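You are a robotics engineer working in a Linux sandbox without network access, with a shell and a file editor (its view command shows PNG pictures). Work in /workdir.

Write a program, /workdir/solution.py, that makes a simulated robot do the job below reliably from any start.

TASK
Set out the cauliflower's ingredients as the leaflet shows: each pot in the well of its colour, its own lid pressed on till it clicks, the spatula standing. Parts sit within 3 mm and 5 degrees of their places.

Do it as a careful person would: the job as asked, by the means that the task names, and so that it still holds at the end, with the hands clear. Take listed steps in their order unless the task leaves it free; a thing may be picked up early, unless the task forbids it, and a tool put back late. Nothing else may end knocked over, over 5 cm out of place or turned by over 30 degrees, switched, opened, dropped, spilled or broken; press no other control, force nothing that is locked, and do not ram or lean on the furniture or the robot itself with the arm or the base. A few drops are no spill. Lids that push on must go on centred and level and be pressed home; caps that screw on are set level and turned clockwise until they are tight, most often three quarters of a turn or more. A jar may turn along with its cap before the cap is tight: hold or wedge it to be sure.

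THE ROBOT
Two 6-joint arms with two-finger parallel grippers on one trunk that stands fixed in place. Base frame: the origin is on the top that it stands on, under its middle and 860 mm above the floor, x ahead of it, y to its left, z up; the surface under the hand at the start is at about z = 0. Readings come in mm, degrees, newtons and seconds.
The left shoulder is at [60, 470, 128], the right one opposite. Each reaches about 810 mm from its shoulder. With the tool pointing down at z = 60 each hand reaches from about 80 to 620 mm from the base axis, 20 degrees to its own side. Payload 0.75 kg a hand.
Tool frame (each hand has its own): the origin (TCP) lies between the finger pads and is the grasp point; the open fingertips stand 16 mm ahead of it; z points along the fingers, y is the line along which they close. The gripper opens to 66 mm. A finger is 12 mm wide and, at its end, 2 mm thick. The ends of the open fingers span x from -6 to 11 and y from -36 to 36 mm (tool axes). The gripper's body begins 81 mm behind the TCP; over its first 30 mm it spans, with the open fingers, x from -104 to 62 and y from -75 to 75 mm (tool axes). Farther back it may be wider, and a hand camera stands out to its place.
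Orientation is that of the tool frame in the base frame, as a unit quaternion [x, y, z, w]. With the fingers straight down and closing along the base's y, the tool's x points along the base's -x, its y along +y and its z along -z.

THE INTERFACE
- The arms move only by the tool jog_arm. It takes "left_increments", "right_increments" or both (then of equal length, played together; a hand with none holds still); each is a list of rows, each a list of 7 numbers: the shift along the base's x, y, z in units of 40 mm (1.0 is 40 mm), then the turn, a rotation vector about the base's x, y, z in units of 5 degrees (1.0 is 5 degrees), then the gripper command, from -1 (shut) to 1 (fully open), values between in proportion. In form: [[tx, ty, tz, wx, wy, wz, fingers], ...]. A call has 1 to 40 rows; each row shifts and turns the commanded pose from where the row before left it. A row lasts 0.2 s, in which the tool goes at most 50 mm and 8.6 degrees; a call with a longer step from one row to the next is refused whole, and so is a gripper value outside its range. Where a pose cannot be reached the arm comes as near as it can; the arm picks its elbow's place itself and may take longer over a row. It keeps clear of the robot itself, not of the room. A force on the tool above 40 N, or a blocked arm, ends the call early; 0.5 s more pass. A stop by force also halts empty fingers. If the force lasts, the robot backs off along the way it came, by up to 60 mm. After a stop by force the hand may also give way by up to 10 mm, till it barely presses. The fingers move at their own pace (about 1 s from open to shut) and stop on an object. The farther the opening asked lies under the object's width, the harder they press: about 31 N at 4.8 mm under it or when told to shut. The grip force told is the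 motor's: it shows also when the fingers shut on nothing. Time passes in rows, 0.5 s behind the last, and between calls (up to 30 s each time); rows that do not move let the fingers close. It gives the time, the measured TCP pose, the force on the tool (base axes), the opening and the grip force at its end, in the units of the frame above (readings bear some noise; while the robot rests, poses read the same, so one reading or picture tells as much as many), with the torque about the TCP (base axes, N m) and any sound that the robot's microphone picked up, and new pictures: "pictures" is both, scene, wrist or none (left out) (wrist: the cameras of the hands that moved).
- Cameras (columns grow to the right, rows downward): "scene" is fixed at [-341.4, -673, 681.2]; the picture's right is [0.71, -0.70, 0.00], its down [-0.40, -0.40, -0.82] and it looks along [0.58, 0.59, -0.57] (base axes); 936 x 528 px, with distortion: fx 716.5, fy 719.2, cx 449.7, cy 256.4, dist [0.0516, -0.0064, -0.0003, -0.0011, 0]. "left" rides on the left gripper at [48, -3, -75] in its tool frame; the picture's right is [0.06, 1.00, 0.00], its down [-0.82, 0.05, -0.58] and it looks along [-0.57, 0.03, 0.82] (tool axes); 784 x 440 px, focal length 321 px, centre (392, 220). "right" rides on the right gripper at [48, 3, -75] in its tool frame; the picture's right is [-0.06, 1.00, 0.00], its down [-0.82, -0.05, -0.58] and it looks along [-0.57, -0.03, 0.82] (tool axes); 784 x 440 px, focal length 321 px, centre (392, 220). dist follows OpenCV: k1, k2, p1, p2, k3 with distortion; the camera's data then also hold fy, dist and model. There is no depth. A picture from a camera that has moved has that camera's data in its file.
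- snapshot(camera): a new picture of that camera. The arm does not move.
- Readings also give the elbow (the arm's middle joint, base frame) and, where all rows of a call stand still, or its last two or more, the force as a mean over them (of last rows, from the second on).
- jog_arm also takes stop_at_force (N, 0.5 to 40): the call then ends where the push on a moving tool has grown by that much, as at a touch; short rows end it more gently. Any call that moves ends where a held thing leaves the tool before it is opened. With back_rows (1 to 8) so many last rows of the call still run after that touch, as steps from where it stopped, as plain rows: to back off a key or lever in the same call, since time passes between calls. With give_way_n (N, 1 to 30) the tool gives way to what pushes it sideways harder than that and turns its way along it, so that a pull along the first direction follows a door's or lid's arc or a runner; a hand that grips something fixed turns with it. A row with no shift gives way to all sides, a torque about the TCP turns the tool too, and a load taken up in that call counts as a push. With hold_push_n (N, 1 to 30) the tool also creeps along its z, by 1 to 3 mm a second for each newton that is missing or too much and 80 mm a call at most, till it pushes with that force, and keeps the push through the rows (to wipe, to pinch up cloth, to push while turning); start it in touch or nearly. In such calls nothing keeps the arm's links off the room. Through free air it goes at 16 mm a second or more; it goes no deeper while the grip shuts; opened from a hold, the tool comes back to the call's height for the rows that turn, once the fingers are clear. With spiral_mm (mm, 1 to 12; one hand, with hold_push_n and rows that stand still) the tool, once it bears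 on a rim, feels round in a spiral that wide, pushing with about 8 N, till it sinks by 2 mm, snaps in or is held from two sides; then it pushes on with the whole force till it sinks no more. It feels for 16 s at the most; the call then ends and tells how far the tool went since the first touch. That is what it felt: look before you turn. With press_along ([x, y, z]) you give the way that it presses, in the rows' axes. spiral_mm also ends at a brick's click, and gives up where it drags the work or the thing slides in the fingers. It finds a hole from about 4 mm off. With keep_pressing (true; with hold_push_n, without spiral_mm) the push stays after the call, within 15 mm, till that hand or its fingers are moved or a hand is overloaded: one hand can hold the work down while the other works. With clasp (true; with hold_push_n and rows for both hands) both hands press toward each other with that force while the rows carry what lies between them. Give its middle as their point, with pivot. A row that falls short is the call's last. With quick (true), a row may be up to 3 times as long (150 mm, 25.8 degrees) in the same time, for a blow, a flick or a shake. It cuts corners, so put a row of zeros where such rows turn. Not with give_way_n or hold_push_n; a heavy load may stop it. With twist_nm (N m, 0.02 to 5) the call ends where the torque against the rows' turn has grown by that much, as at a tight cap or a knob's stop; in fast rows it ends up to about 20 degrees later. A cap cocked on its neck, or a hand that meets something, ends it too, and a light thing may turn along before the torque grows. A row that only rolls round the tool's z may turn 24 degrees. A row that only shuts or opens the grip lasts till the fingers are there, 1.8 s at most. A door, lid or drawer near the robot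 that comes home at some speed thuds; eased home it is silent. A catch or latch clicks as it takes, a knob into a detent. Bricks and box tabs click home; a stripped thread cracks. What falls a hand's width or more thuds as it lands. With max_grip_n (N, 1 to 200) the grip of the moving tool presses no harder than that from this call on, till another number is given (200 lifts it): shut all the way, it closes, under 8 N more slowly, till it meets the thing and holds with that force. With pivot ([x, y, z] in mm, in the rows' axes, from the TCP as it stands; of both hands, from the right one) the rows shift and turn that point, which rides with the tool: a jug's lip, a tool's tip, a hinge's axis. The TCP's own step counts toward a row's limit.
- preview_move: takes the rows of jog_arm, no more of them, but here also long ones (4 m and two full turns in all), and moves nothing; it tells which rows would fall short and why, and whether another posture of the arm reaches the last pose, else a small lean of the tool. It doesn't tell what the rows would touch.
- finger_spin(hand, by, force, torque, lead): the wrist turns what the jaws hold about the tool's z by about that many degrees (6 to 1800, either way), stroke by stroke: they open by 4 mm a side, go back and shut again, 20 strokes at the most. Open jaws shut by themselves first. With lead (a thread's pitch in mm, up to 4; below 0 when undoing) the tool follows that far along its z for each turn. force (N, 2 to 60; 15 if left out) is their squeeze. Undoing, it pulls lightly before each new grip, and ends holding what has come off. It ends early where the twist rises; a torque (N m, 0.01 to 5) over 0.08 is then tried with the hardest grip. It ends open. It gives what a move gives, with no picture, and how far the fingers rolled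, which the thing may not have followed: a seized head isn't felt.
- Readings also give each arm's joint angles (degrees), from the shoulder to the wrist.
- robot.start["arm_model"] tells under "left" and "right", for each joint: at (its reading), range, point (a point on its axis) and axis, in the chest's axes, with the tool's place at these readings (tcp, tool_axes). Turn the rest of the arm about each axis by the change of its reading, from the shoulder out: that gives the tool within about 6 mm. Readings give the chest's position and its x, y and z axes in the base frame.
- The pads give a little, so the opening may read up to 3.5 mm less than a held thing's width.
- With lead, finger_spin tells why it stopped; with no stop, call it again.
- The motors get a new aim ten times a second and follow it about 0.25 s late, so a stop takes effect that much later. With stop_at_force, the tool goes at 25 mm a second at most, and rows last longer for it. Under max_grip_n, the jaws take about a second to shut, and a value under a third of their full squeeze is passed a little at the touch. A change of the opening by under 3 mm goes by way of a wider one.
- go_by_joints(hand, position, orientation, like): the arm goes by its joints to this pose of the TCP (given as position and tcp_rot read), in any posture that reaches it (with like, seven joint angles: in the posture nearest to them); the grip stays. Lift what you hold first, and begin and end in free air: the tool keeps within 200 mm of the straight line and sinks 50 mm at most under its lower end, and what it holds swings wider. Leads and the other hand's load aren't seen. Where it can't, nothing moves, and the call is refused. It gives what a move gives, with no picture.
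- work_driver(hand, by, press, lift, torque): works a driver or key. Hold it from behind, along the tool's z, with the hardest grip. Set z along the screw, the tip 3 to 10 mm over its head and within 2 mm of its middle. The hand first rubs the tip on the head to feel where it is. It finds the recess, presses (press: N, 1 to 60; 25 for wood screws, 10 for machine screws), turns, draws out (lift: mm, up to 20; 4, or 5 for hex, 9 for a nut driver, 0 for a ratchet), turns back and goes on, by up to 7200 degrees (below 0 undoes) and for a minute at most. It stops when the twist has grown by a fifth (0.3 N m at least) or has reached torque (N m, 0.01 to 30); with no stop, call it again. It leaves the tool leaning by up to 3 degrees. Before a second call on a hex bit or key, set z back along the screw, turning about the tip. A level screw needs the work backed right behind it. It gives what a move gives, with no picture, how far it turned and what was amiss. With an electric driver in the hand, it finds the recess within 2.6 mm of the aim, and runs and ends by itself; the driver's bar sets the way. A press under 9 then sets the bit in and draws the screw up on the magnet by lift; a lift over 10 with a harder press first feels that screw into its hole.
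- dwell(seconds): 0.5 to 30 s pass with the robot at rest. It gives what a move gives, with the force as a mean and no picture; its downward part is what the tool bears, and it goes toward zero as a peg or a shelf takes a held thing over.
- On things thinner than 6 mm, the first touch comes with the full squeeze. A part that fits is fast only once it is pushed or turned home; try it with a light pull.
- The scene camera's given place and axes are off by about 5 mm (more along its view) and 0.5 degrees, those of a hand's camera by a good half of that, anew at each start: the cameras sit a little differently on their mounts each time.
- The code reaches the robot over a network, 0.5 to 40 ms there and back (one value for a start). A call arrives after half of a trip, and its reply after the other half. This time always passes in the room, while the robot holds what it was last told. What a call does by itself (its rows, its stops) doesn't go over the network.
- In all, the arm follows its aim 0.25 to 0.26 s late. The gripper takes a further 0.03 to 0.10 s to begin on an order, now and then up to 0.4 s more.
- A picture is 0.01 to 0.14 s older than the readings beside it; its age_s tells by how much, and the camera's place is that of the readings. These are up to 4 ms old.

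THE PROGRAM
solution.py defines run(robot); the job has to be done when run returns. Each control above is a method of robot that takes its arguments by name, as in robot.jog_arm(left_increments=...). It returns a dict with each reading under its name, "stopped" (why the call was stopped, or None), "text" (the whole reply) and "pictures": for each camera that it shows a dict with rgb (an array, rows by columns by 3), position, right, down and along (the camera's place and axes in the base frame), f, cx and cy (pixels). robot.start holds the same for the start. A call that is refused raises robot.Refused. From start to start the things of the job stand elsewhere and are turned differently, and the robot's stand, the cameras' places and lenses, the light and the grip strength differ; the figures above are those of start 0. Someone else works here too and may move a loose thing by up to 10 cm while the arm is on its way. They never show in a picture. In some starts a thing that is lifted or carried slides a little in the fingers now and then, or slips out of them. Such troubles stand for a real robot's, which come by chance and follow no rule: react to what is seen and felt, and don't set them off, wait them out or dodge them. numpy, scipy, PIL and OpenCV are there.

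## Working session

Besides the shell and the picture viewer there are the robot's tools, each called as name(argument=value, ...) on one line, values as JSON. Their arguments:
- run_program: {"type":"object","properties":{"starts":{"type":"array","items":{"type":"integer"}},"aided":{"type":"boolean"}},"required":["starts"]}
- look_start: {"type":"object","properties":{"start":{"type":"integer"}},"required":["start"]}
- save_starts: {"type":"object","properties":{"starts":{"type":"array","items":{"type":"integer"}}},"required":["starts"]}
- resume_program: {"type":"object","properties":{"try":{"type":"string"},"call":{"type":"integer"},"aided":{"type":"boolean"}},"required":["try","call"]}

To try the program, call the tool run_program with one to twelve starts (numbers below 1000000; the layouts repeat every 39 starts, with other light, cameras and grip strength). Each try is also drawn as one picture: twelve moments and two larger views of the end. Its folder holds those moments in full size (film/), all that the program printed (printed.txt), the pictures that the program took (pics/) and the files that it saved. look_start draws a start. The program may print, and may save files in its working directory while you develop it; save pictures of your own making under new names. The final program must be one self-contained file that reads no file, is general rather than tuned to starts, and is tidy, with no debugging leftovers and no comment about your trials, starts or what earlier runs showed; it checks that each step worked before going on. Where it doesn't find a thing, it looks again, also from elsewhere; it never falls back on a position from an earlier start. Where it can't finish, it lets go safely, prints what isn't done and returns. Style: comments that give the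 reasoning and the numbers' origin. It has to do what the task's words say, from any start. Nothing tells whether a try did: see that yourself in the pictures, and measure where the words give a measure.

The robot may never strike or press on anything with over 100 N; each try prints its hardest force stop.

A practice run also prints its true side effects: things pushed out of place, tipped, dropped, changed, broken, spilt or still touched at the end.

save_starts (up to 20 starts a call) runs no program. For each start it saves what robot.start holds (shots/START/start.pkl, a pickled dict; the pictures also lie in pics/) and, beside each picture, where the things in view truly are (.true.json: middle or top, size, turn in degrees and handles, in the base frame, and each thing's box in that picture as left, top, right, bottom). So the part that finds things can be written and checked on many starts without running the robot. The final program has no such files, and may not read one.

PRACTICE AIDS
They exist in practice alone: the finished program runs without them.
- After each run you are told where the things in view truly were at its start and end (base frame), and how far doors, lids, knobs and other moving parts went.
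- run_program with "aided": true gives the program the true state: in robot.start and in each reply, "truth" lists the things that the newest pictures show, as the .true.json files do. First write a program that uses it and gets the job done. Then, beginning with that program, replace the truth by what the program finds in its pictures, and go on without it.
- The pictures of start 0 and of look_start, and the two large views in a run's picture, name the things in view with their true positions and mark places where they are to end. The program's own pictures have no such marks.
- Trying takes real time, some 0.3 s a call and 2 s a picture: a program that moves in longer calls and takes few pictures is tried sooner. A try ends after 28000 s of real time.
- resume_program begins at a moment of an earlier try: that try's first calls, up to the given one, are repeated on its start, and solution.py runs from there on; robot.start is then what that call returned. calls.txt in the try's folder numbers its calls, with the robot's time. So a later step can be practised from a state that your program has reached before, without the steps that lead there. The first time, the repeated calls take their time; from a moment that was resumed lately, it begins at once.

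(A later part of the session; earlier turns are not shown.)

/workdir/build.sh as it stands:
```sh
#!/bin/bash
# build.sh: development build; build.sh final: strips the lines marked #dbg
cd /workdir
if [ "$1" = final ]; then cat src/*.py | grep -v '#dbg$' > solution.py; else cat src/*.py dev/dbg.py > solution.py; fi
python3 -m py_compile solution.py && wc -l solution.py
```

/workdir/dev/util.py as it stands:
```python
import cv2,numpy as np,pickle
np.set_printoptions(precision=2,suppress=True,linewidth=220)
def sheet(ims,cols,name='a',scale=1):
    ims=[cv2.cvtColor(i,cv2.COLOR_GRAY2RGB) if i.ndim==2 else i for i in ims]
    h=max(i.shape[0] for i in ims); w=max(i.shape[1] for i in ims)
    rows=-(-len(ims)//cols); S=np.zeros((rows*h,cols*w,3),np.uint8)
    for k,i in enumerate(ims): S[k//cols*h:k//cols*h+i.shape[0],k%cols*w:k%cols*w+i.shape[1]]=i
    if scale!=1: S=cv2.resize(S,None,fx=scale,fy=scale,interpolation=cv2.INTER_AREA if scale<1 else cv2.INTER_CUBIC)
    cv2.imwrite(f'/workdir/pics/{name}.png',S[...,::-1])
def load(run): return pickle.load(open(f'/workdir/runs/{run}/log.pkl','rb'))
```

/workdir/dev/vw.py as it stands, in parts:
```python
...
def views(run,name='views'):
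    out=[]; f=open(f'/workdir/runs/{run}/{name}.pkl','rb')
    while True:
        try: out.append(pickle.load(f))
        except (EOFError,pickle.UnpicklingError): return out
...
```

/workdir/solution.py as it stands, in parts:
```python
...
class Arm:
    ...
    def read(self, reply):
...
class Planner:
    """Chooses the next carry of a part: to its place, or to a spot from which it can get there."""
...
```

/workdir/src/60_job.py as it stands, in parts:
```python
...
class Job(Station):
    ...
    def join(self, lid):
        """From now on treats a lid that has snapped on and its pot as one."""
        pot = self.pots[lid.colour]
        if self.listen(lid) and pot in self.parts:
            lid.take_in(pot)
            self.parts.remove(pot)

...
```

```bash
cd /workdir; ./build.sh
python3 -c "import ast;ast.parse(open('solution.py').read())"
```

```text
2127 solution.py
```

run_program(starts=[17,20,25,34,2,26,29,30,31,32,33,35], aided=true)

```text
start 17: the program ran to its end; ended at 762 s after 332 calls; force stops 0; side effects: none; picture: runs/020_start17/film.png
truly, at the start (base frame, mm): orange parmesan pot middle [466.0, 168.0, 27.0], turned -114.0 degrees; yellow butter pot middle [229.0, 252.0, 32.0], turned 147.0 degrees; teal oil pot middle [422.0, 400.0, 32.0], turned -33.0 degrees; purple garlic pot middle [491.0, 329.0, 20.0], turned 111.0 degrees; blue salt pot middle [203.0, 368.0, 32.0], turned 16.0 degrees; red pepper pot middle [236.0, 458.0, 32.0], turned 91.0 degrees; green herbs pot middle [368.0, 274.0, 32.0], turned 167.0 degrees; pink mini spatula middle [405.0, -320.0, 75.0], turned -90.0 degrees; orange parmesan lid middle [156.0, -166.0, 8.0], turned -43.0 degrees; yellow butter lid middle [204.0,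 -309.0, 20.0], turned 69.0 degrees; teal oil lid middle [486.0, -283.0, 8.0], turned -5.0 degrees; purple garlic lid middle [265.0, -173.0, 20.0], turned -154.0 degrees; blue salt lid middle [277.0, -339.0, 20.0], turned -129.0 degrees; red pepper lid middle [229.0, -246.0, 20.0], turned 177.0 degrees; green herbs lid middle [462.0, -189.0, 14.0], turned -113.0 degrees; walnut prep block middle [320.0, 50.0, 30.0], turned -90.0 degrees
truly, at the end (base frame, mm): orange parmesan pot middle [369.0, 162.0, 52.0], turned -151.0 degrees; yellow butter pot middle [368.0, 81.0, 52.0], turned 151.0 degrees; teal oil pot middle [368.0, 7.0, 52.0], turned -83.0 degrees; purple garlic pot middle [368.0, -67.0, 52.0], turned 66.0 degrees; blue salt pot middle [280.0, 126.0, 52.0], turned -4.0 degrees; red pepper pot middle [280.0, 47.0, 52.0], turned 31.0 degrees; green herbs pot middle [280.0, -24.0, 52.0], turned 137.0 degrees; pink mini spatula middle [275.0, -82.0, 95.0], turned -90.0 degrees; orange parmesan lid middle [369.0, 162.0, 74.0], turned -37.0 degrees; yellow butter lid middle [368.0, 81.0, 74.0], turned 109.0 degrees; teal oil lid middle [368.0, 7.0, 74.0], turned 66.0 degrees; purple garlic lid middle [368.0, -67.0, 74.0], turned -115.0 degrees; blue salt lid middle [280.0, 126.0, 74.0], turned -53.0 degrees; red pepper lid middle [280.0, 47.0, 74.0], turned -173.0 degrees; green herbs lid middle [280.0, -24.0, 74.0], turned -75.0 degrees; small mixing bowl middle [425.0, -485.0, 39.0], turned -90.0 degrees
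truly, parts that move: dial turns from 0 (shut) to 355 (open) degrees: 0 at the start, 0 to 0 on the way, 0 at the end; hot plate dial turns from 0 (shut) to -240 (open) degrees: -0 at the start, -0 to -0 on the way, -0 at the end
Trouble: the purple lid is no longer where it was
All parts are in their places.

start 20: the program ran to its end; ended at 1212 s after 482 calls; force stops 0; side effects: none; picture: runs/020_start20/film.png
truly, at the start (base frame, mm): orange parmesan pot middle [121.0, 231.0, 27.0], turned -101.0 degrees; yellow butter pot middle [422.0, 300.0, 25.0], turned -98.0 degrees; teal oil pot middle [206.0, 503.0, 32.0], turned -40.0 degrees; purple garlic pot middle [264.0, 322.0, 32.0], turned 180.0 degrees; blue salt pot middle [339.0, 324.0, 32.0], turned -83.0 degrees; red pepper pot middle [423.0, 158.0, 20.0], turned -173.0 degrees; green herbs pot middle [421.0, 241.0, 24.0], turned 77.0 degrees; pink mini spatula middle [355.0, -270.0, 75.0], turned -90.0 degrees; orange parmesan lid middle [87.0, -87.0, 8.0], turned -178.0 degrees; yellow butter lid middle [409.0, -256.0, 16.0], turned 170.0 degrees; teal oil lid middle [121.0, -167.0, 11.0], turned -4.0 degrees; purple garlic lid middle [189.0, -244.0, 20.0], turned 31.0 degrees; blue salt lid middle [299.0, -253.0, 20.0], turned -127.0 degrees; red pepper lid middle [125.0, -255.0, 11.0], turned -108.0 degrees; green herbs lid middle [189.0, -180.0, 20.0], turned -110.0 degrees; walnut prep block middle [270.0, 100.0, 30.0], turned -90.0 degrees
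truly, at the end (base frame, mm): orange parmesan pot middle [318.0, 213.0, 52.0], turned -127.0 degrees; yellow butter pot middle [319.0, 132.0, 52.0], turned -151.0 degrees; teal oil pot middle [319.0, 56.0, 52.0], turned -54.0 degrees; purple garlic pot middle [318.0, -16.0, 52.0], turned 158.0 degrees; blue salt pot middle [231.0, 175.0, 52.0], turned -114.0 degrees; red pepper pot middle [231.0, 96.0, 52.0], turned 167.0 degrees; green herbs pot middle [231.0, 25.0, 52.0], turned -25.0 degrees; pink mini spatula middle [226.0, -33.0, 95.0], turned -90.0 degrees; orange parmesan lid middle [87.0, -87.0, 8.0], turned -178.0 degrees; yellow butter lid middle [319.0, 132.0, 74.0], turned -163.0 degrees; teal oil lid middle [319.0, 56.0, 74.0], turned 36.0 degrees; purple garlic lid middle [318.0, -16.0, 74.0], turned 31.0 degrees; blue salt lid middle [231.0, 175.0, 74.0], turned -79.0 degrees; red pepper lid middle [231.0, 96.0, 74.0], turned -45.0 degrees; green herbs lid middle [231.0, 25.0, 75.0], turned -95.0 degrees; small mixing bowl middle [375.0, -435.0, 39.0], turned -90.0 degrees
truly, parts that move: hot plate dial turns from 0 (shut) to -240 (open) degrees: -0 at the start, -0 to -0 on the way, -0 at the end
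Trouble: the yellow pot does not go in
Trouble: the orange lid is not to be found
Trouble: the orange lid is not to be found
Trouble: the orange lid is not to be found
Trouble: the orange lid is not to be found
Not done: orange lid

start 25: the program ran to its end; ended at 756 s after 312 calls; force stops 0; side effects: none; picture: runs/020_start25/film.png
truly, at the start (base frame, mm): orange parmesan pot middle [161.0, 106.0, 20.0], turned -168.0 degrees; yellow butter pot middle [175.0, 261.0, 27.0], turned 101.0 degrees; teal oil pot middle [336.0, 198.0, 32.0], turned 98.0 degrees; purple garlic pot middle [430.0, 226.0, 32.0], turned 150.0 degrees; blue salt pot middle [249.0, 283.0, 32.0], turned 78.0 degrees; red pepper pot middle [448.0, 295.0, 32.0], turned -108.0 degrees; green herbs pot middle [389.0, 327.0, 32.0], turned -86.0 degrees; pink mini spatula middle [405.0, -420.0, 75.0], turned -90.0 degrees; orange parmesan lid middle [321.0, -421.0, 20.0], turned 122.0 degrees; yellow butter lid middle [141.0, -274.0, 8.0], turned 41.0 degrees; teal oil lid middle [303.0, -327.0, 20.0], turned 111.0 degrees; purple garlic lid middle [418.0, -287.0, 20.0], turned 93.0 degrees; blue salt lid middle [171.0, -360.0, 11.0], turned -70.0 degrees; red pepper lid middle [459.0, -400.0, 14.0], turned -135.0 degrees; green herbs lid middle [137.0, -203.0, 8.0], turned -32.0 degrees; walnut prep block middle [320.0, -50.0, 30.0], turned -90.0 degrees
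truly, at the end (base frame, mm): orange parmesan pot middle [368.0, 63.0, 52.0], turned -148.0 degrees; yellow butter pot middle [368.0, -17.0, 52.0], turned 113.0 degrees; teal oil pot middle [368.0, -93.0, 52.0], turned 118.0 degrees; purple garlic pot middle [369.0, -166.0, 52.0], turned 83.0 degrees; blue salt pot middle [280.0, 26.0, 52.0], turned 68.0 degrees; red pepper pot middle [281.0, -53.0, 52.0], turned -173.0 degrees; green herbs pot middle [280.0, -124.0, 52.0], turned -172.0 degrees; pink mini spatula middle [275.0, -182.0, 95.0], turned -90.0 degrees; orange parmesan lid middle [368.0, 63.0, 74.0], turned 162.0 degrees; yellow butter lid middle [368.0, -17.0, 74.0], turned 30.0 degrees; teal oil lid middle [368.0, -94.0, 75.0], turned 126.0 degrees; purple garlic lid middle [369.0, -166.0, 74.0], turned 108.0 degrees; blue salt lid middle [280.0, 26.0, 74.0], turned -36.0 degrees; red pepper lid middle [281.0, -53.0, 74.0], turned -87.0 degrees; green herbs lid middle [280.0, -124.0, 74.0], turned -42.0 degrees; steel pot middle [435.0, 585.0, 139.0], turned -90.0 degrees
truly, parts that move: hot plate dial turns from 0 (shut) to -240 (open) degrees: -0 at the start, -0 to -0 on the way, -0 at the end
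Trouble: the right arm fell short: stopped in row 9 (right hand): the held thing left the tool; the commanded pose is now the measured one
All parts are in their places.

start 34: the program ran to its end; ended at 1502 s after 604 calls; force stops 0; side effects: none; picture: runs/020_start34/film.png
truly, at the start (base frame, mm): orange parmesan pot middle [264.0, 387.0, 32.0], turned 68.0 degrees; yellow butter pot middle [430.0, 314.0, 20.0], turned -24.0 degrees; teal oil pot middle [339.0, 255.0, 32.0], turned -71.0 degrees; purple garlic pot middle [444.0, 109.0, 17.0], turned -90.0 degrees; blue salt pot middle [381.0, 409.0, 32.0], turned -134.0 degrees; red pepper pot middle [165.0, 314.0, 32.0], turned 125.0 degrees; green herbs pot middle [168.0, 240.0, 32.0], turned 100.0 degrees; pink mini spatula middle [355.0, -370.0, 75.0], turned -90.0 degrees; orange parmesan lid middle [97.0, -211.0, 8.0], turned 48.0 degrees; yellow butter lid middle [448.0, -387.0, 8.0], turned -88.0 degrees; teal oil lid middle [236.0, -330.0, 20.0], turned 155.0 degrees; purple garlic lid middle [387.0, -316.0, 20.0], turned -31.0 degrees; blue salt lid middle [176.0, -197.0, 20.0], turned -4.0 degrees; red pepper lid middle [120.0, -342.0, 8.0], turned -74.0 degrees; green herbs lid middle [144.0, -66.0, 20.0], turned -93.0 degrees; walnut prep block middle [270.0, 0.0, 30.0], turned -90.0 degrees
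truly, at the end (base frame, mm): orange parmesan pot middle [318.0, 112.0, 52.0], turned 9.0 degrees; yellow butter pot middle [318.0, 31.0, 52.0], turned -43.0 degrees; teal oil pot middle [319.0, -44.0, 52.0], turned -87.0 degrees; purple garlic pot middle [318.0, -117.0, 52.0], turned 46.0 degrees; blue salt pot middle [230.0, 75.0, 52.0], turned -140.0 degrees; red pepper pot middle [231.0, -5.0, 52.0], turned 109.0 degrees; green herbs pot middle [230.0, -74.0, 52.0], turned 91.0 degrees; pink mini spatula middle [226.0, -132.0, 95.0], turned -91.0 degrees; orange parmesan lid middle [318.0, 112.0, 74.0], turned -21.0 degrees; yellow butter lid middle [318.0, 31.0, 74.0], turned -60.0 degrees; teal oil lid middle [319.0, -44.0, 74.0], turned -125.0 degrees; purple garlic lid middle [318.0, -117.0, 74.0], turned 20.0 degrees; blue salt lid middle [230.0, 75.0, 74.0], turned 1.0 degrees; red pepper lid middle [231.0, -5.0, 74.0], turned -63.0 degrees; green herbs lid middle [230.0, -74.0, 74.0], turned -38.0 degrees; steel pot middle [385.0, 635.0, 139.0], turned -90.0 degrees
truly, parts that move: dial turns from 0 (shut) to 355 (open) degrees: 0 at the start, 0 to 0 on the way, 0 at the end; hot plate dial turns from 0 (shut) to -240 (open) degrees: -0 at the start, -0 to -0 on the way, -0 at the end
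Trouble: the left arm fell short: stopped in row 8 (left hand): the held thing left the tool; the commanded pose is now the measured one
Trouble: the yellow pot is no longer where it was
.py", line 663, in send
    self.read(self.call("jog_arm", **options))
              ~~~~~~~~~^^^^^^^^^^^^^^^^^^^^^^
  File "solution.py", line 539, in call
    reply = getattr(self.robot, control)(**arguments)
  File "solution.py", line 2117, in f
    if _STATE["t"] > 1500: raise RuntimeError("dev time cap")
                           ^^^^^^^^^^^^^^^^^^^^^^^^^^^^^^^^^^
RuntimeError: dev time cap

start 2: the program ran to its end; ended at 639 s after 297 calls; force stops 0; side effects: none; picture: runs/020_start2/film.png
truly, at the start (base frame, mm): orange parmesan pot middle [45.0, 214.0, 20.0], turned 128.0 degrees; yellow butter pot middle [58.0, 299.0, 20.0], turned 119.0 degrees; teal oil pot middle [347.0, 374.0, 32.0], turned 80.0 degrees; purple garlic pot middle [290.0, 233.0, 32.0], turned 10.0 degrees; blue salt pot middle [164.0, 237.0, 32.0], turned 62.0 degrees; red pepper pot middle [376.0, 276.0, 20.0], turned -160.0 degrees; green herbs pot middle [285.0, 309.0, 32.0], turned 134.0 degrees; pink mini spatula middle [305.0, -370.0, 75.0], turned -90.0 degrees; orange parmesan lid middle [229.0, -203.0, 20.0], turned -88.0 degrees; yellow butter lid middle [274.0, -314.0, 20.0], turned -113.0 degrees; teal oil lid middle [81.0, -283.0, 16.0], turned 10.0 degrees; purple garlic lid middle [78.0, -139.0, 13.0], turned -118.0 degrees; blue salt lid middle [385.0, -357.0, 8.0], turned -133.0 degrees; red pepper lid middle [161.0, -367.0, 20.0], turned -154.0 degrees; green herbs lid middle [312.0, -229.0, 20.0], turned -145.0 degrees; ingredient leaflet middle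 [510.0, 0.0, 133.0], turned -90.0 degrees
truly, at the end (base frame, mm): orange parmesan pot middle [268.0, 112.0, 52.0], turned 158.0 degrees; yellow butter pot middle [269.0, 32.0, 52.0], turned 149.0 degrees; teal oil pot middle [269.0, -44.0, 52.0], turned 65.0 degrees; purple garlic pot middle [268.0, -115.0, 52.0], turned -15.0 degrees; blue salt pot middle [181.0, 76.0, 52.0], turned 57.0 degrees; red pepper pot middle [181.0, -4.0, 52.0], turned 156.0 degrees; green herbs pot middle [181.0, -75.0, 52.0], turned 98.0 degrees; pink mini spatula middle [175.0, -133.0, 95.0], turned -89.0 degrees; orange parmesan lid middle [268.0, 112.0, 74.0], turned -72.0 degrees; yellow butter lid middle [269.0, 32.0, 74.0], turned -118.0 degrees; teal oil lid middle [269.0, -44.0, 74.0], turned -112.0 degrees; purple garlic lid middle [268.0, -115.0, 74.0], turned -73.0 degrees; blue salt lid middle [181.0, 76.0, 74.0], turned -28.0 degrees; red pepper lid middle [181.0, -4.0, 74.0], turned -129.0 degrees; green herbs lid middle [181.0, -75.0, 74.0], turned -110.0 degrees; steel pot middle [335.0, 635.0, 139.0], turned -90.0 degrees
truly, parts that move: hot plate dial turns from 0 (shut) to -240 (open) degrees: -0 at the start, -0 to -0 on the way, -0 at the end; dial turns from 0 (shut) to 355 (open) degrees: 0 at the start, 0 to 0 on the way, 0 at the end
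All parts are in their places.

start 26: the program ran to its end; ended at 672 s after 413 calls; force stops 0; side effects: none; picture: runs/020_start26/film.png
truly, at the start (base frame, mm): orange parmesan pot middle [106.0, 193.0, 20.0], turned 114.0 degrees; yellow butter pot middle [389.0, 377.0, 32.0], turned 159.0 degrees; teal oil pot middle [415.0, 147.0, 27.0], turned 165.0 degrees; purple garlic pot middle [226.0, 267.0, 32.0], turned -137.0 degrees; blue salt pot middle [122.0, 336.0, 26.0], turned 43.0 degrees; red pepper pot middle [444.0, 300.0, 20.0], turned 159.0 degrees; green herbs pot middle [388.0, 231.0, 32.0], turned 160.0 degrees; pink mini spatula middle [355.0, -370.0, 75.0], turned -90.0 degrees; orange parmesan lid middle [256.0, -364.0, 20.0], turned 70.0 degrees; yellow butter lid middle [112.0, -323.0, 8.0], turned 123.0 degrees; teal oil lid middle [113.0, -236.0, 8.0], turned 139.0 degrees; purple garlic lid middle [191.0, -383.0, 20.0], turned 90.0 degrees; blue salt lid middle [256.0, -258.0, 20.0], turned -84.0 degrees; red pepper lid middle [131.0, -148.0, 14.0], turned 15.0 degrees; green herbs lid middle [410.0, -351.0, 14.0], turned 98.0 degrees; walnut prep block middle [270.0, 0.0, 30.0], turned -90.0 degrees
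truly, at the end (base frame, mm): orange parmesan pot middle [319.0, 111.0, 52.0], turned 133.0 degrees; yellow butter pot middle [318.0, 31.0, 52.0], turned 160.0 degrees; teal oil pot middle [318.0, -44.0, 52.0], turned 167.0 degrees; purple garlic pot middle [319.0, -116.0, 52.0], turned -118.0 degrees; blue salt pot middle [231.0, 75.0, 52.0], turned 42.0 degrees; red pepper pot middle [230.0, -3.0, 52.0], turned 103.0 degrees; green herbs pot middle [231.0, -76.0, 52.0], turned 125.0 degrees; pink mini spatula middle [225.0, -133.0, 95.0], turned -90.0 degrees; orange parmesan lid middle [319.0, 111.0, 74.0], turned 80.0 degrees; yellow butter lid middle [318.0, 31.0, 74.0], turned 161.0 degrees; teal oil lid middle [318.0, -44.0, 74.0], turned 179.0 degrees; purple garlic lid middle [319.0, -116.0, 74.0], turned 120.0 degrees; blue salt lid middle [231.0, 75.0, 74.0], turned -59.0 degrees; red pepper lid middle [230.0, -3.0, 74.0], turned 86.0 degrees; green herbs lid middle [231.0, -76.0, 74.0], turned 161.0 degrees; steel pot middle [385.0, 635.0, 139.0], turned -90.0 degrees
truly, parts that move: dial turns from 0 (shut) to 355 (open) degrees: 0 at the start, 0 to 0 on the way, 0 at the end; hot plate dial turns from 0 (shut) to -240 (open) degrees: -0 at the start, -0 to -0 on the way, -0 at the end
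All parts are in their places.

start 29: the program ran to its end; ended at 804 s after 316 calls; force stops 0; side effects: none; picture: runs/020_start29/film.png
truly, at the start (base frame, mm): orange parmesan pot middle [464.0, 181.0, 28.0], turned -173.0 degrees; yellow butter pot middle [464.0, 411.0, 27.0], turned -99.0 degrees; teal oil pot middle [258.0, 409.0, 32.0], turned 60.0 degrees; purple garlic pot middle [327.0, 316.0, 32.0], turned -177.0 degrees; blue salt pot middle [256.0, 309.0, 32.0], turned 4.0 degrees; red pepper pot middle [404.0, 295.0, 32.0], turned 151.0 degrees; green herbs pot middle [467.0, 350.0, 20.0], turned -81.0 degrees; pink mini spatula middle [405.0, -320.0, 75.0], turned -90.0 degrees; orange parmesan lid middle [401.0, -165.0, 20.0], turned 0.0 degrees; yellow butter lid middle [331.0, -170.0, 20.0], turned 83.0 degrees; teal oil lid middle [477.0, -320.0, 8.0], turned -126.0 degrees; purple garlic lid middle [175.0, -239.0, 11.0], turned -70.0 degrees; blue salt lid middle [465.0, -240.0, 14.0], turned 65.0 degrees; red pepper lid middle [460.0, 101.0, 14.0], turned 63.0 degrees; green herbs lid middle [193.0, -66.0, 20.0], turned 174.0 degrees; walnut prep block middle [320.0, 50.0, 30.0], turned -90.0 degrees
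truly, at the end (base frame, mm): orange parmesan pot middle [369.0, 162.0, 52.0], turned 152.0 degrees; yellow butter pot middle [368.0, 83.0, 52.0], turned -147.0 degrees; teal oil pot middle [368.0, 5.0, 52.0], turned 19.0 degrees; purple garlic pot middle [368.0, -65.0, 52.0], turned 153.0 degrees; blue salt pot middle [281.0, 125.0, 52.0], turned -18.0 degrees; red pepper pot middle [281.0, 46.0, 52.0], turned 121.0 degrees; green herbs pot middle [281.0, -24.0, 52.0], turned -121.0 degrees; pink mini spatula middle [275.0, -82.0, 95.0], turned -91.0 degrees; orange parmesan lid middle [369.0, 162.0, 74.0], turned 52.0 degrees; yellow butter lid middle [368.0, 83.0, 74.0], turned 72.0 degrees; teal oil lid middle [368.0, 5.0, 74.0], turned 39.0 degrees; purple garlic lid middle [368.0, -65.0, 74.0], turned -34.0 degrees; blue salt lid middle [281.0, 125.0, 74.0], turned 129.0 degrees; red pepper lid middle [281.0, 46.0, 74.0], turned -40.0 degrees; green herbs lid middle [281.0, -24.0, 74.0], turned -146.0 degrees; teaspoon middle [275.0, -480.0, 7.0], turned -86.0 degrees
truly, parts that move: hot plate dial turns from 0 (shut) to -240 (open) degrees: -0 at the start, -0 to -0 on the way, -0 at the end; dial turns from 0 (shut) to 355 (open) degrees: 0 at the start, 0 to 0 on the way, 0 at the end
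All parts are in their places.

start 30: the program ran to its end; ended at 934 s after 399 calls; force stops 0; side effects: none; picture: runs/020_start30/film.png
truly, at the start (base frame, mm): orange parmesan pot middle [138.0, 240.0, 20.0], turned -71.0 degrees; yellow butter pot middle [411.0, 429.0, 32.0], turned 20.0 degrees; teal oil pot middle [225.0, 440.0, 32.0], turned 28.0 degrees; purple garlic pot middle [328.0, 245.0, 32.0], turned -118.0 degrees; blue salt pot middle [205.0, 321.0, 32.0], turned 148.0 degrees; red pepper pot middle [477.0, 281.0, 20.0], turned -155.0 degrees; green herbs pot middle [390.0, 340.0, 32.0], turned 31.0 degrees; pink mini spatula middle [405.0, -320.0, 75.0], turned -90.0 degrees; orange parmesan lid middle [162.0, -291.0, 8.0], turned -21.0 degrees; yellow butter lid middle [291.0, -353.0, 20.0], turned -165.0 degrees; teal oil lid middle [473.0, -288.0, 8.0], turned -33.0 degrees; purple garlic lid middle [255.0, -281.0, 20.0], turned -132.0 degrees; blue salt lid middle [469.0, -174.0, 11.0], turned -169.0 degrees; red pepper lid middle [267.0, -217.0, 20.0], turned 92.0 degrees; green herbs lid middle [365.0, -217.0, 20.0], turned -96.0 degrees; walnut prep block middle [320.0, 50.0, 30.0], turned -90.0 degrees
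truly, at the end (base frame, mm): orange parmesan pot middle [368.0, 163.0, 52.0], turned -45.0 degrees; yellow butter pot middle [368.0, 83.0, 52.0], turned 32.0 degrees; teal oil pot middle [368.0, 6.0, 52.0], turned -21.0 degrees; purple garlic pot middle [369.0, -65.0, 52.0], turned -138.0 degrees; blue salt pot middle [281.0, 125.0, 52.0], turned 127.0 degrees; red pepper pot middle [281.0, 46.0, 52.0], turned -175.0 degrees; green herbs pot middle [281.0, -24.0, 52.0], turned -8.0 degrees; pink mini spatula middle [275.0, -82.0, 95.0], turned -90.0 degrees; orange parmesan lid middle [368.0, 163.0, 74.0], turned 84.0 degrees; yellow butter lid middle [368.0, 83.0, 74.0], turned -95.0 degrees; teal oil lid middle [368.0, 6.0, 74.0], turned 37.0 degrees; purple garlic lid middle [369.0, -65.0, 74.0], turned -122.0 degrees; blue salt lid middle [281.0, 125.0, 74.0], turned -113.0 degrees; red pepper lid middle [281.0, 46.0, 74.0], turned 102.0 degrees; green herbs lid middle [280.0, -24.0, 74.0], turned -65.0 degrees; small mixing bowl middle [425.0, -485.0, 39.0], turned -90.0 degrees
truly, parts that move: hot plate dial turns from 0 (shut) to -240 (open) degrees: -0 at the start, -0 to -0 on the way, -0 at the end
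Trouble: the blue lid is no longer where it was
All parts are in their places.

start 31: the program ran to its end; ended at 666 s after 320 calls; force stops 0; side effects: none; picture: runs/020_start31/film.png
truly, at the start (base frame, mm): orange parmesan pot middle [207.0, 351.0, 32.0], turned -161.0 degrees; yellow butter pot middle [472.0, 67.0, 20.0], turned 62.0 degrees; teal oil pot middle [160.0, 148.0, 20.0], turned 167.0 degrees; purple garlic pot middle [338.0, 241.0, 32.0], turned -54.0 degrees; blue salt pot middle [160.0, 241.0, 20.0], turned -108.0 degrees; red pepper pot middle [443.0, 247.0, 32.0], turned 119.0 degrees; green herbs pot middle [445.0, 328.0, 32.0], turned -171.0 degrees; pink mini spatula middle [405.0, -420.0, 75.0], turned -90.0 degrees; orange parmesan lid middle [279.0, -418.0, 20.0], turned 5.0 degrees; yellow butter lid middle [469.0, -410.0, 11.0], turned -174.0 degrees; teal oil lid middle [165.0, -353.0, 8.0], turned -13.0 degrees; purple garlic lid middle [210.0, -413.0, 20.0], turned 106.0 degrees; blue salt lid middle [159.0, -246.0, 8.0], turned -90.0 degrees; red pepper lid middle [339.0, -334.0, 20.0], turned 88.0 degrees; green herbs lid middle [470.0, -150.0, 8.0], turned -166.0 degrees; walnut prep block middle [320.0, -50.0, 30.0], turned -90.0 degrees
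truly, at the end (base frame, mm): orange parmesan pot middle [369.0, 62.0, 52.0], turned -167.0 degrees; yellow butter pot middle [368.0, -17.0, 52.0], turned 42.0 degrees; teal oil pot middle [368.0, -95.0, 52.0], turned 132.0 degrees; purple garlic pot middle [369.0, -167.0, 52.0], turned -96.0 degrees; blue salt pot middle [280.0, 25.0, 52.0], turned -108.0 degrees; red pepper pot middle [281.0, -54.0, 52.0], turned 88.0 degrees; green herbs pot middle [281.0, -125.0, 52.0], turned 73.0 degrees; pink mini spatula middle [274.0, -183.0, 95.0], turned -90.0 degrees; orange parmesan lid middle [369.0, 62.0, 74.0], turned 55.0 degrees; yellow butter lid middle [368.0, -17.0, 74.0], turned -122.0 degrees; teal oil lid middle [368.0, -95.0, 74.0], turned 12.0 degrees; purple garlic lid middle [369.0, -167.0, 74.0], turned 131.0 degrees; blue salt lid middle [280.0, 25.0, 74.0], turned -60.0 degrees; red pepper lid middle [281.0, -54.0, 74.0], turned 108.0 degrees; green herbs lid middle [281.0, -125.0, 74.0], turned -116.0 degrees; steel pot middle [435.0, 585.0, 139.0], turned -90.0 degrees
truly, parts that move: hot plate dial turns from 0 (shut) to -240 (open) degrees: -0 at the start, -0 to -0 on the way, -0 at the end; dial turns from 0 (shut) to 355 (open) degrees: 0 at the start, 0 to 0 on the way, 0 at the end
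All parts are in their places.

start 32: the program ran to its end; ended at 815 s after 350 calls; force stops 0; side effects: none; picture: runs/020_start32/film.png
truly, at the start (base frame, mm): orange parmesan pot middle [320.0, 344.0, 32.0], turned -90.0 degrees; yellow butter pot middle [205.0, 446.0, 32.0], turned -67.0 degrees; teal oil pot middle [281.0, 421.0, 32.0], turned 28.0 degrees; purple garlic pot middle [237.0, 295.0, 32.0], turned -52.0 degrees; blue salt pot middle [473.0, 347.0, 20.0], turned -176.0 degrees; red pepper pot middle [482.0, 220.0, 20.0], turned -2.0 degrees; green herbs pot middle [153.0, 237.0, 20.0], turned -111.0 degrees; pink mini spatula middle [405.0, -320.0, 75.0], turned -90.0 degrees; orange parmesan lid middle [163.0, -136.0, 11.0], turned -109.0 degrees; yellow butter lid middle [469.0, -218.0, 11.0], turned 94.0 degrees; teal oil lid middle [310.0, -171.0, 20.0], turned -97.0 degrees; purple garlic lid middle [459.0, -43.0, 14.0], turned 65.0 degrees; blue salt lid middle [338.0, -351.0, 20.0], turned -177.0 degrees; red pepper lid middle [462.0, -304.0, 13.0], turned -142.0 degrees; green herbs lid middle [170.0, -222.0, 8.0], turned -105.0 degrees; walnut prep block middle [320.0, 50.0, 30.0], turned -90.0 degrees
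truly, at the end (base frame, mm): orange parmesan pot middle [367.0, 163.0, 52.0], turned -104.0 degrees; yellow butter pot middle [368.0, 81.0, 52.0], turned -102.0 degrees; teal oil pot middle [368.0, 6.0, 52.0], turned 33.0 degrees; purple garlic pot middle [368.0, -67.0, 52.0], turned -72.0 degrees; blue salt pot middle [280.0, 124.0, 52.0], turned 144.0 degrees; red pepper pot middle [280.0, 47.0, 52.0], turned -63.0 degrees; green herbs pot middle [280.0, -26.0, 52.0], turned -102.0 degrees; pink mini spatula middle [275.0, -83.0, 95.0], turned -91.0 degrees; orange parmesan lid middle [367.0, 163.0, 74.0], turned -123.0 degrees; yellow butter lid middle [368.0, 81.0, 74.0], turned 163.0 degrees; teal oil lid middle [368.0, 6.0, 74.0], turned -86.0 degrees; purple garlic lid middle [368.0, -67.0, 74.0], turned 124.0 degrees; blue salt lid middle [280.0, 124.0, 74.0], turned -92.0 degrees; red pepper lid middle [280.0, 47.0, 74.0], turned -86.0 degrees; green herbs lid middle [280.0, -26.0, 74.0], turned -64.0 degrees; teaspoon middle [275.0, -480.0, 7.0], turned -86.0 degrees
truly, parts that move: hot plate dial turns from 0 (shut) to -240 (open) degrees: -0 at the start, -0 to -0 on the way, -0 at the end; dial turns from 0 (shut) to 355 (open) degrees: 0 at the start, 0 to 0 on the way, 0 at the end
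Trouble: the left arm fell short: stopped in row 12 (left hand): the held thing left the tool; the commanded pose is now the measured one
All parts are in their places.

start 33: the program ran to its end; ended at 791 s after 345 calls; force stops 0; side effects: none; picture: runs/020_start33/film.png
truly, at the start (base frame, mm): orange parmesan pot middle [135.0, 273.0, 20.0], turned 110.0 degrees; yellow butter pot middle [485.0, 323.0, 20.0], turned -93.0 degrees; teal oil pot middle [352.0, 398.0, 32.0], turned -38.0 degrees; purple garlic pot middle [196.0, 91.0, 32.0], turned 18.0 degrees; blue salt pot middle [201.0, 405.0, 32.0], turned -2.0 degrees; red pepper pot middle [422.0, 431.0, 32.0], turned 86.0 degrees; green herbs pot middle [471.0, 178.0, 20.0], turned 23.0 degrees; pink mini spatula middle [405.0, -320.0, 75.0], turned -90.0 degrees; orange parmesan lid middle [139.0, -236.0, 8.0], turned 127.0 degrees; yellow butter lid middle [339.0, -250.0, 20.0], turned 15.0 degrees; teal oil lid middle [150.0, -79.0, 8.0], turned 107.0 degrees; purple garlic lid middle [265.0, -180.0, 20.0], turned -114.0 degrees; blue salt lid middle [202.0, -318.0, 20.0], turned 145.0 degrees; red pepper lid middle [459.0, -56.0, 14.0], turned -63.0 degrees; green herbs lid middle [430.0, -211.0, 20.0], turned -130.0 degrees; walnut prep block middle [320.0, 50.0, 30.0], turned -90.0 degrees
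truly, at the end (base frame, mm): orange parmesan pot middle [369.0, 162.0, 52.0], turned 135.0 degrees; yellow butter pot middle [369.0, 82.0, 52.0], turned -139.0 degrees; teal oil pot middle [368.0, 6.0, 52.0], turned -84.0 degrees; purple garlic pot middle [368.0, -66.0, 52.0], turned 23.0 degrees; blue salt pot middle [280.0, 125.0, 52.0], turned -46.0 degrees; red pepper pot middle [280.0, 47.0, 52.0], turned 86.0 degrees; green herbs pot middle [280.0, -25.0, 52.0], turned 3.0 degrees; pink mini spatula middle [275.0, -83.0, 95.0], turned -91.0 degrees; orange parmesan lid middle [369.0, 162.0, 74.0], turned -178.0 degrees; yellow butter lid middle [369.0, 82.0, 74.0], turned 65.0 degrees; teal oil lid middle [368.0, 6.0, 74.0], turned 131.0 degrees; purple garlic lid middle [368.0, -66.0, 74.0], turned -119.0 degrees; blue salt lid middle [280.0, 125.0, 74.0], turned 147.0 degrees; red pepper lid middle [280.0, 47.0, 74.0], turned -15.0 degrees; green herbs lid middle [280.0, -25.0, 74.0], turned -100.0 degrees; teaspoon middle [275.0, -480.0, 7.0], turned -86.0 degrees
truly, parts that move: hot plate dial turns from 0 (shut) to -240 (open) degrees: -0 at the start, -0 to -0 on the way, -0 at the end; dial turns from 0 (shut) to 355 (open) degrees: 0 at the start, 0 to 0 on the way, 0 at the end
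All parts are in their places.

start 35: the program ran to its end; ended at 752 s after 323 calls; force stops 0; side effects: none; picture: runs/020_start35/film.png
truly, at the start (base frame, mm): yellow butter pot middle [240.0, 302.0, 32.0], turned -131.0 degrees; teal oil pot middle [379.0, 426.0, 32.0], turned 111.0 degrees; purple garlic pot middle [470.0, 195.0, 20.0], turned -164.0 degrees; blue salt pot middle [472.0, 350.0, 20.0], turned -15.0 degrees; red pepper pot middle [308.0, 456.0, 32.0], turned -25.0 degrees; green herbs pot middle [365.0, 307.0, 32.0], turned -92.0 degrees; pink mini spatula middle [405.0, -320.0, 75.0], turned -90.0 degrees; orange parmesan lid middle [260.0, -190.0, 20.0], turned 103.0 degrees; yellow butter lid middle [179.0, -338.0, 15.0], turned -152.0 degrees; teal oil lid middle [158.0, -210.0, 8.0], turned -64.0 degrees; purple garlic lid middle [376.0, -235.0, 20.0], turned 86.0 degrees; blue salt lid middle [149.0, -100.0, 8.0], turned -61.0 degrees; red pepper lid middle [319.0, -295.0, 20.0], turned -70.0 degrees; green herbs lid middle [464.0, -120.0, 11.0], turned -101.0 degrees; walnut prep block middle [320.0, 50.0, 30.0], turned -90.0 degrees; ingredient board middle [320.0, 50.0, 17.0], turned -90.0 degrees
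truly, at the end (base frame, mm): orange parmesan pot middle [368.0, 162.0, 52.0], turned 58.0 degrees; yellow butter pot middle [368.0, 83.0, 52.0], turned -136.0 degrees; teal oil pot middle [368.0, 5.0, 52.0], turned 111.0 degrees; purple garlic pot middle [369.0, -65.0, 52.0], turned 166.0 degrees; blue salt pot middle [281.0, 125.0, 52.0], turned -55.0 degrees; red pepper pot middle [280.0, 47.0, 52.0], turned -85.0 degrees; green herbs pot middle [280.0, -25.0, 52.0], turned -121.0 degrees; pink mini spatula middle [275.0, -82.0, 95.0], turned -91.0 degrees; orange parmesan lid middle [368.0, 162.0, 74.0], turned 123.0 degrees; yellow butter lid middle [368.0, 83.0, 74.0], turned 72.0 degrees; teal oil lid middle [368.0, 5.0, 74.0], turned -44.0 degrees; purple garlic lid middle [369.0, -65.0, 74.0], turned 60.0 degrees; blue salt lid middle [281.0, 125.0, 74.0], turned -41.0 degrees; red pepper lid middle [280.0, 47.0, 74.0], turned -40.0 degrees; green herbs lid middle [280.0, -25.0, 74.0], turned -42.0 degrees; teaspoon middle [275.0, -480.0, 7.0], turned -86.0 degrees
truly, parts that move: hot plate dial turns from 0 (shut) to -240 (open) degrees: -0 at the start, -0 to -0 on the way, -0 at the end; dial turns from 0 (shut) to 355 (open) degrees: 0 at the start, 0 to 0 on the way, 0 at the end
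Trouble: the pink spatula is no longer where it was
All parts are in their places.
```

```bash
cd /workdir; grep -v "route\|hand would fall\|every row\|settle" runs/020_start34/notes.txt | awk '/plan|TROUBLE|search|locate/' | cut -c1-150 | head -90
```

```text
[27 99s] locate purple pot 0.73 4 [174.21 109.29 16.22] [1. 0.01 0. ] 0.93
[28 104s] locate purple pot 0.60 4 [174.09 109.52 17.39] [ 1. 0.01 -0. ] 0.90
[28 104s] plan purple pot left -105.00 [174.87 109.53 25.31] [ 0.26 0. -0.97] [-10. 225.77 36.92] [ 0. 0.26 -0.97] False
[40 140s] locate purple pot 0.55 1 [ -0.27 224.27 21.9 ] [ 0.01 -1. -0.02] 0.65
[41 147s] locate purple pot 0.76 1 [ -2.26 225.86 28.29] [ 0. 1. -0.] 0.80
[42 156s] locate purple pot 0.66 2 [ -2.61 225.7 28.49] [-0.01 1. -0. ] 0.48
[42 156s] plan purple pot left -44.00 [ -2.75 236.09 36.9 ] [ 0.01 -0.72 -0.69] [-13.22 112.23 78.39] [ 0.27 0.64 -0.72] False
[54 187s] locate purple pot 0.75 1 [-10.84 120.67 68. ] [ 0. -0. 1.] 0.56
[54 187s] plan purple pot right 16.00 [-10.61 121.31 86.52] [ 0.09 0.26 -0.96] [ 48.34 -115.41 70.52] [ 0.14 0.24 -0.96] True
[69 225s] locate teal pot 0.63 4 [ 69.74 254.86 31.42] [0. 0. 1.] 0.30
[69 225s] plan teal pot left 8.00 [ 71.16 253.66 49.76] [ 0.11 -0.09 -0.99] [ 48.93 -45.61 70.34] [ 0.07 -0.12 -0.99] True
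[77 238s] TROUBLE the left arm fell short: stopped in row 8 (left hand): the held thing left the tool; the commanded pose is now the measured one
[82 245s] search teal pot 0.61 [ 70.13 257.97 31.65] [0. 0. 1.]
[83 247s] locate teal pot 0.65 2 [ 70.72 257.96 31.26] [ 0. -0. 1.] 0.31
[83 247s] plan teal pot left 8.00 [ 72.55 257.64 49.6 ] [ 0.14 -0.02 -0.99] [ 48. -45.86 70.34] [-0. -0.14 -0.99] True
[97 279s] locate yellow pot 0.62 3 [160.71 313.71 20.05] [0. 0. 1.] 0.74
[97 279s] plan yellow pot left 0.00 [163.53 312.68 38.05] [-0. -0. -1.] [49.5 29.4 70. ] [-0. 0. -1.] True
[98 283s] TROUBLE the yellow pot is no longer where it was
[103 290s] locate yellow pot 0.64 1 [233.95 361.52 20.67] [0. 0. 1.] 0.35
[103 290s] plan yellow pot left 0.00 [236.91 361. 38.67] [-0. -0. -1.] [50.6 30.5 70. ] [-0. 0. -1.] True
[116 320s] locate orange pot 0.69 3 [ -5.2 387.07 31.79] [0. 0. 1.] 0.38
[127 320s] plan orange pot left 0.00 [ -2.2 387.07 49.79] [-0. -0. -1.] [ 49.5 109.4 70. ] [-0. 0. -1.] True
[140 348s] locate green pot 0.57 3 [ 61.8 252.75 33.86] [0.11 0.05 0.99] 0.49
[141 354s] locate green pot 0 1 None 0.00
[142 358s] search green pot 0 None
[143 360s] search green pot 0 None
[144 364s] search green pot 0 None
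[145 367s] search green pot 0.51 [-109.35 237.33 16.01] [0.2 0.05 0.98]
[146 373s] search green pot 0.51 [-109.35 237.33 16.01] [0.2 0.05 0.98]
[147 377s] search green pot 0.51 [-109.35 237.33 16.01] [0.2 0.05 0.98]
[148 381s] search green pot 0.47 [-97.66 239.62 13.72] [-0.12 -0.03 0.99]
[149 384s] search green pot 0.47 [-101.23 239.98 31.17] [-0. 0. 1.]
[150 388s] search green pot 0.47 [-101.35 239.91 31.07] [-0. 0. 1.]
[152 396s] search green pot 0.47 [-101.72 239.63 31.47] [-0. 0. 1.]
[153 401s] search green pot 0.52 [-110.35 240.72 38.88] [0.35 0.03 0.93]
[155 411s] locate green pot 0.53 1 [-102.21 240.09 31.37] [-0. -0. 1.] 0.40
[155 411s] plan green pot left 8.00 [-101.28 238.48 49.71] [ 0.07 -0.12 -0.99] [-39.52 -76.79 70.34] [ 0.04 -0.13 -0.99] True
[169 444s] locate red pot 0.61 3 [-104.42 313.6 31.49] [-0. 0. 1.] 0.40
[174 444s] plan red pot left 0.00 [-102.92 311. 49.49] [ 0. -0. -1.] [-39.22 -6.9 70. ] [-0. 0. -1.] True
[188 475s] locate blue pot 0.78 4 [111.32 409.17 31.94] [0. 0. 1.] 0.72
[188 475s] plan blue pot left -24.00 [114.32 403.98 48.03] [-0.2 0.35 -0.91] [ 39.24 235.76 48.09] [-0.29 0.29 -0.91] False
[199 503s] locate blue pot 0.73 1 [ 35.22 240.76 31.59] [0. 0. 1.] 0.36
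[199 503s] plan blue pot left 0.00 [ 37.52 238.84 49.59] [-0. -0. -1.] [-38.5 72.4 70. ] [-0. 0. -1.] True
[214 535s] locate purple lid 0.83 4 [ 116.7 -315.46 19.35] [-0. -0. 1.] 0.44
[214 535s] plan purple lid right -8.00 [ 121.62 -314.59 33.25] [-0.14 -0.02 -0.99] [ 50.5 -111.67 87.91] [-0.07 -0.12 -0.99] True
[225 561s] locate teal lid 0.88 3 [ -33.89 -329.68 19.43] [-0. -0. 1.] 0.48
[230 561s] plan teal lid right 0.00 [ -31.21 -327.43 33.93] [ 0. 0. -1.] [ 49.75 -40.97 88.5 ] [-0. -0. -1.] True
[244 590s] locate yellow lid 0.75 3 [ 177.54 -386.4 7.25] [-0. 0. 1.] 0.45
[244 590s] plan yellow lid right 0.00 [ 180.83 -385.21 21.75] [ 0. -0. -1.] [50.47 34.47 88.5 ] [-0. -0. -1.] True
[259 624s] locate orange lid 0.87 3 [-172.96 -210.73 8.47] [ 0. -0. 1.] 0.46
[259 624s] plan orange lid right 24.00 [-172.13 -211.71 23.44] [-0.26 0.31 -0.91] [ 47.36 110.89 88.97] [ 0.2 0.35 -0.91] True
[276 659s] locate green lid 0.88 4 [-126.14 -65.94 19.92] [-0. -0. 1.] 0.52
[276 659s] plan green lid right 0.00 [-122.85 -64.74 34.42] [ 0. 0. -1.] [-39.09 -71.62 88.5 ] [-0. -0. -1.] True
[289 689s] locate red lid 0.81 3 [-149.86 -341.56 8.34] [ 0. -0. 1.] 0.39
[311 689s] plan red lid right 0.00 [-148.42 -337.61 28.34] [-0. 0. -1.] [ -23.39 -206.12 40. ] [-0. -0. -1.] False
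[323 716s] locate red lid 0.86 1 [ -25.04 -210.8 19.81] [-0. -0. 1.] 0.42
[323 716s] plan red lid right 0.00 [ -23.29 -207.77 34.31] [ 0. 0. -1.] [-39.09 -0.62 88.5 ] [-0. -0. -1.] True
[336 742s] locate blue lid 0.88 3 [ -93.85 -196.8 19.78] [-0. -0. 1.] 0.49
[336 742s] plan blue lid right 8.00 [ -93.19 -194.98 34.66] [ 0.05 0.13 -0.99] [-39.5 76.87 88.88] [ 0.04 0.13 -0.99] True
[349 771s] locate pink spatula 0.76 4 [ 84.99 -369. 73.63] [ 0. -0. 1.] 0.56
[349 771s] plan pink spatula right 0.00 [ 85.28 -366.27 130.14] [-0. 0. -1.] [ -45. -129. 151.] [-0. -0. -1.] True
[382 875s] locate teal lid 0.66 1 [ 48.16 -45.59 76.72] [0.01 0.02 1. ] 0.52
[399 925s] plan teal lid right 0.00 [ 50.95 -43.03 90.9 ] [-0.02 -0.01 -1. ] [ 48. -40.5 88.5] [-0. -0. -1.] True
[428 993s] locate teal lid 0.65 1 [ 48.28 -45.04 76.35] [0.01 0.02 1. ] 0.52
[444 1042s] plan teal lid left 8.00 [ 48.98 -46.01 90.98] [ 0.05 -0.13 -0.99] [ 48.97 -45.68 88.88] [ 0.07 -0.12 -0.99] True
[461 1080s] locate purple lid 0.66 1 [ 47.37 -117.03 74.36] [0.02 0.01 1. ] 0.52
[476 1114s] locate yellow lid 0.58 1 [47.02 31.79 75.35] [0.01 0.01 1. ] 0.38
[489 1142s] locate orange lid 0.50 1 [ 46.85 112.41 74.21] [0. 0.01 1. ] 0.43
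[502 1166s] locate green lid 0.64 1 [-40.41 -74.95 74.94] [0.02 0.02 1. ] 0.55
[516 1200s] locate red lid 0.64 1 [-39.8 -5.76 75.63] [0.01 0.02 1. ] 0.51
[529 1230s] locate blue lid 0.55 1 [-40.86 74.7 74.46] [ 0.01 -0.01 1. ] 0.51
[557 1313s] locate orange lid 0.44 2 [ 46.83 112.76 74.67] [ 0.01 -0.01 1. ] 0.22
[558 1317s] locate orange lid 0.46 3 [ 46.94 112.38 74.08] [-0.01 -0. 1. ] 0.36
[559 1324s] locate orange lid 0.43 4 [ 46.92 112.4 74.35] [-0.02 -0.01 1. ] 0.19
[560 1331s] locate orange lid 0.41 4 [ 46.82 112.33 74.3 ] [-0.01 -0. 1. ] 0.28
[561 1336s] search orange lid 0.46 [ 47.25 112.16 73.59] [-0.01 -0. 1. ]
[562 1339s] search orange lid 0.47 [ 47.12 112.29 74.1 ] [-0.02 0. 1. ]
[563 1344s] search orange lid 0.53 [ 47.03 112.3 74.27] [-0.02 0. 1. ]
[564 1348s] locate orange lid 0.52 4 [ 47.2 112.14 73.72] [-0.02 0.01 1. ] 0.40
[587 1441s] locate yellow lid 0.54 2 [47.21 31.92 75.66] [0. 0.01 1. ] 0.31
```

```bash
cd /workdir; awk '/plan yellow pot/{f=1} /plan orange pot/{f=0} f' runs/020_start20/notes.txt | grep -v route | cut -c1-150 | head -50; grep -n "orange lid" runs/020_start20/notes.txt | head -20 | cut -c1-150; python3 dev/vw.py 020_start20 $(python3 - <<'EOF'
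import sys; sys.path.insert(0,'/workdir/dev')
from vw import *
print(','.join(str(d['call']) for d in views('020_start20') if d['side']=='right' and 15<d['call']<27)[-11:])
EOF
) 2 0.8
```

```text
[92 221s] plan yellow pot left 24.00 [158.57 200.42 42.98] [ 0.06 -0.14 -0.99] [47.74 32.44 70.53] [ 0.2 -0.35 -0.91] True
[93 226s] hover yellow pot 0.76 [0. 0.01 0.55] [0.33 0. 0.94]
[94 228s] settle [1.32 0.56 0.23]
[95 229s] at grasp [-0.07 -1.27 -1.9 ] [-0.06 -0.07 0.14]
[97 232s] at grasp [-0.57 0.63 -0.77] [-0. -0.02 0.28]
[98 233s] gripped 42.90 22.10 [0.94 0.03 2.28]
[99 239s] hold 0.42 [-0.09 -0.32 -2.96] moved [ 1.8 -0.32 -1.02] 1.78 42.90
[100 240s] settle [-0.92 -0.53 -1.54]
[101 242s] settle [-0.18 0.63 -0.09]
[102 244s] lower 9 2N [ 0.91 0.21 14.52] [-0.16 0.53] [-3.6 7. 13.6]
[104 246s] hold 0.41 [-0.09 -0.33 -2.93] moved [-0.01 -0.01 0.03] 0.23 42.90
[105 248s] settle [ 1.32 -1.19 0.13]
[106 249s] settle [ 0.08 -0.94 -0.16]
[107 251s] settle [-0.67 -1.24 1.05]
[108 252s] lower 9 2N [-0.31 -1.09 14.79] [-0.36 0.34] [-4.4 6. 14.3]
[110 255s] hold 0.42 [ 0.11 -0.39 -3.24] moved [ 0.2 -0.06 -0.3 ] 0.42 42.90
[111 257s] settle [-0.98 0.08 0.2 ]
[112 258s] settle [ 1.29 -0.92 -1.34]
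[113 260s] settle [ 0.49 -1.49 1.61]
[114 261s] lower 9 2N [ 0.25 0.34 13.54] [-0.11 0.49] [-4.8 5.6 12.1]
[116 264s] hold 0.43 [ 0.15 -0.36 -3.22] moved [0.04 0.03 0.02] 1.08 42.90
[117 266s] settle [ 0.51 2.14 -0.53]
[118 267s] settle [ 1.84 1.42 -0.72]
[119 269s] settle [ 0.6 0.37 -0.1 ]
[120 270s] lower 9 2N [ 1.13 -0.85 14.88] [-0.02 0.62] [-4.6 6.6 14.6]
[122 273s] hold 0.42 [ 0.22 -0.39 -3.4 ] moved [ 0.07 -0.03 -0.18] 0.23 42.90
[123 274s] settle [ 0.1 -0.03 0.76]
[124 276s] lower 9 2N [ 2.08 -2.43 15.7 ] [-0.7 1.05] [-1.2 1.5 10.9]
[126 278s] hold 0.41 [ 0.28 -0.5 -3.53] moved [ 0.06 -0.11 -0.13] 0.44 42.90
[127 280s] settle [-0.47 -0.13 1.67]
[128 282s] lower 9 2N [ 0.96 -1.73 15.29] [-0.29 0.96] [-5.1 5.1 14.5]
[130 284s] TROUBLE the yellow pot does not go in
[135 293s] hold 0.41 [ 0.16 -0.6 -3.72] moved [-0.12 -0.11 -0.18] 1.44 42.90
[136 295s] settle [0.99 0.07 1.16]
[137 296s] lower 0 2N [ 0.1 -0. 0.38] [-0.07 0.04] [-1.9 2.1 8.3]
[141 304s] locate yellow pot 0.76 1 [ -9.75 206.88 31.92] [ 0. -0. 1.] 0.74
[141 304s] plan yellow pot left 0.00 [ -7.45 204.95 49.92] [-0. 0. -1.] [50.12 29.88 70. ] [-0. 0. -1.] True
[142 306s] hover yellow pot 0.71 [ 0.15 -0.04 -0.22] [ 0. -0. 1.]
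[143 308s] settle [-2.25 0. 0.82]
[144 310s] settle [-1.61 -0.39 1.73]
[145 311s] at grasp [-0.44 0.47 -0.22] [-0.03 -0.12 0.2 ]
[146 312s] gripped 43.20 22.10 [ 0.67 -1. 1.21]
[147 317s] hold 0.60 [ 2.09 0.25 -3.1 ] moved [0.22 0.27 0.1 ] 0.33 43.20
[148 319s] settle [-0.3 -0.9 -1.79]
[149 321s] settle [ 1.48 1.05 -0.53]
[150 322s] settle [-0.12 0.45 0.63]
[151 324s] lower 9 2N [-0.14 0.92 7.23] [ 0.04 -0.12] [ 1.2 -1.5 1. ]
[152 325s] lower 0 3N [-0.13 1.09 -0.33] [ 0.05 -0.14] [0.1 0.6 8.2]
[155 329s] check yellow pot 1 0.54 0.94 0.22 [-0.16 0.7 -0.55] [-0.13 -0.18]
[156 334s] search orange pot 0 None
363:[306 740s] search orange lid 0 None
365:[307 745s] search orange lid 0 None
367:[308 750s] search orange lid 0 None
369:[309 752s] search orange lid 0 None
371:[310 755s] search orange lid 0 None
373:[311 758s] search orange lid 0 None
375:[312 762s] search orange lid 0 None
377:[313 765s] search orange lid 0 None
380:[315 773s] search orange lid 0 None
382:[316 775s] search orange lid 0 None
384:[317 780s] search orange lid 0 None
386:[318 783s] search orange lid 0 None
388:[319 786s] search orange lid 0 None
390:[320 789s] search orange lid 0 None
392:[321 792s] search orange lid 0 None
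394:[322 796s] search orange lid 0 None
395:[322 796s] TROUBLE the orange lid is not to be found
398:[327 807s] search orange lid 0 None
400:[328 813s] search orange lid 0 None
402:[329 817s] search orange lid 0 None
```

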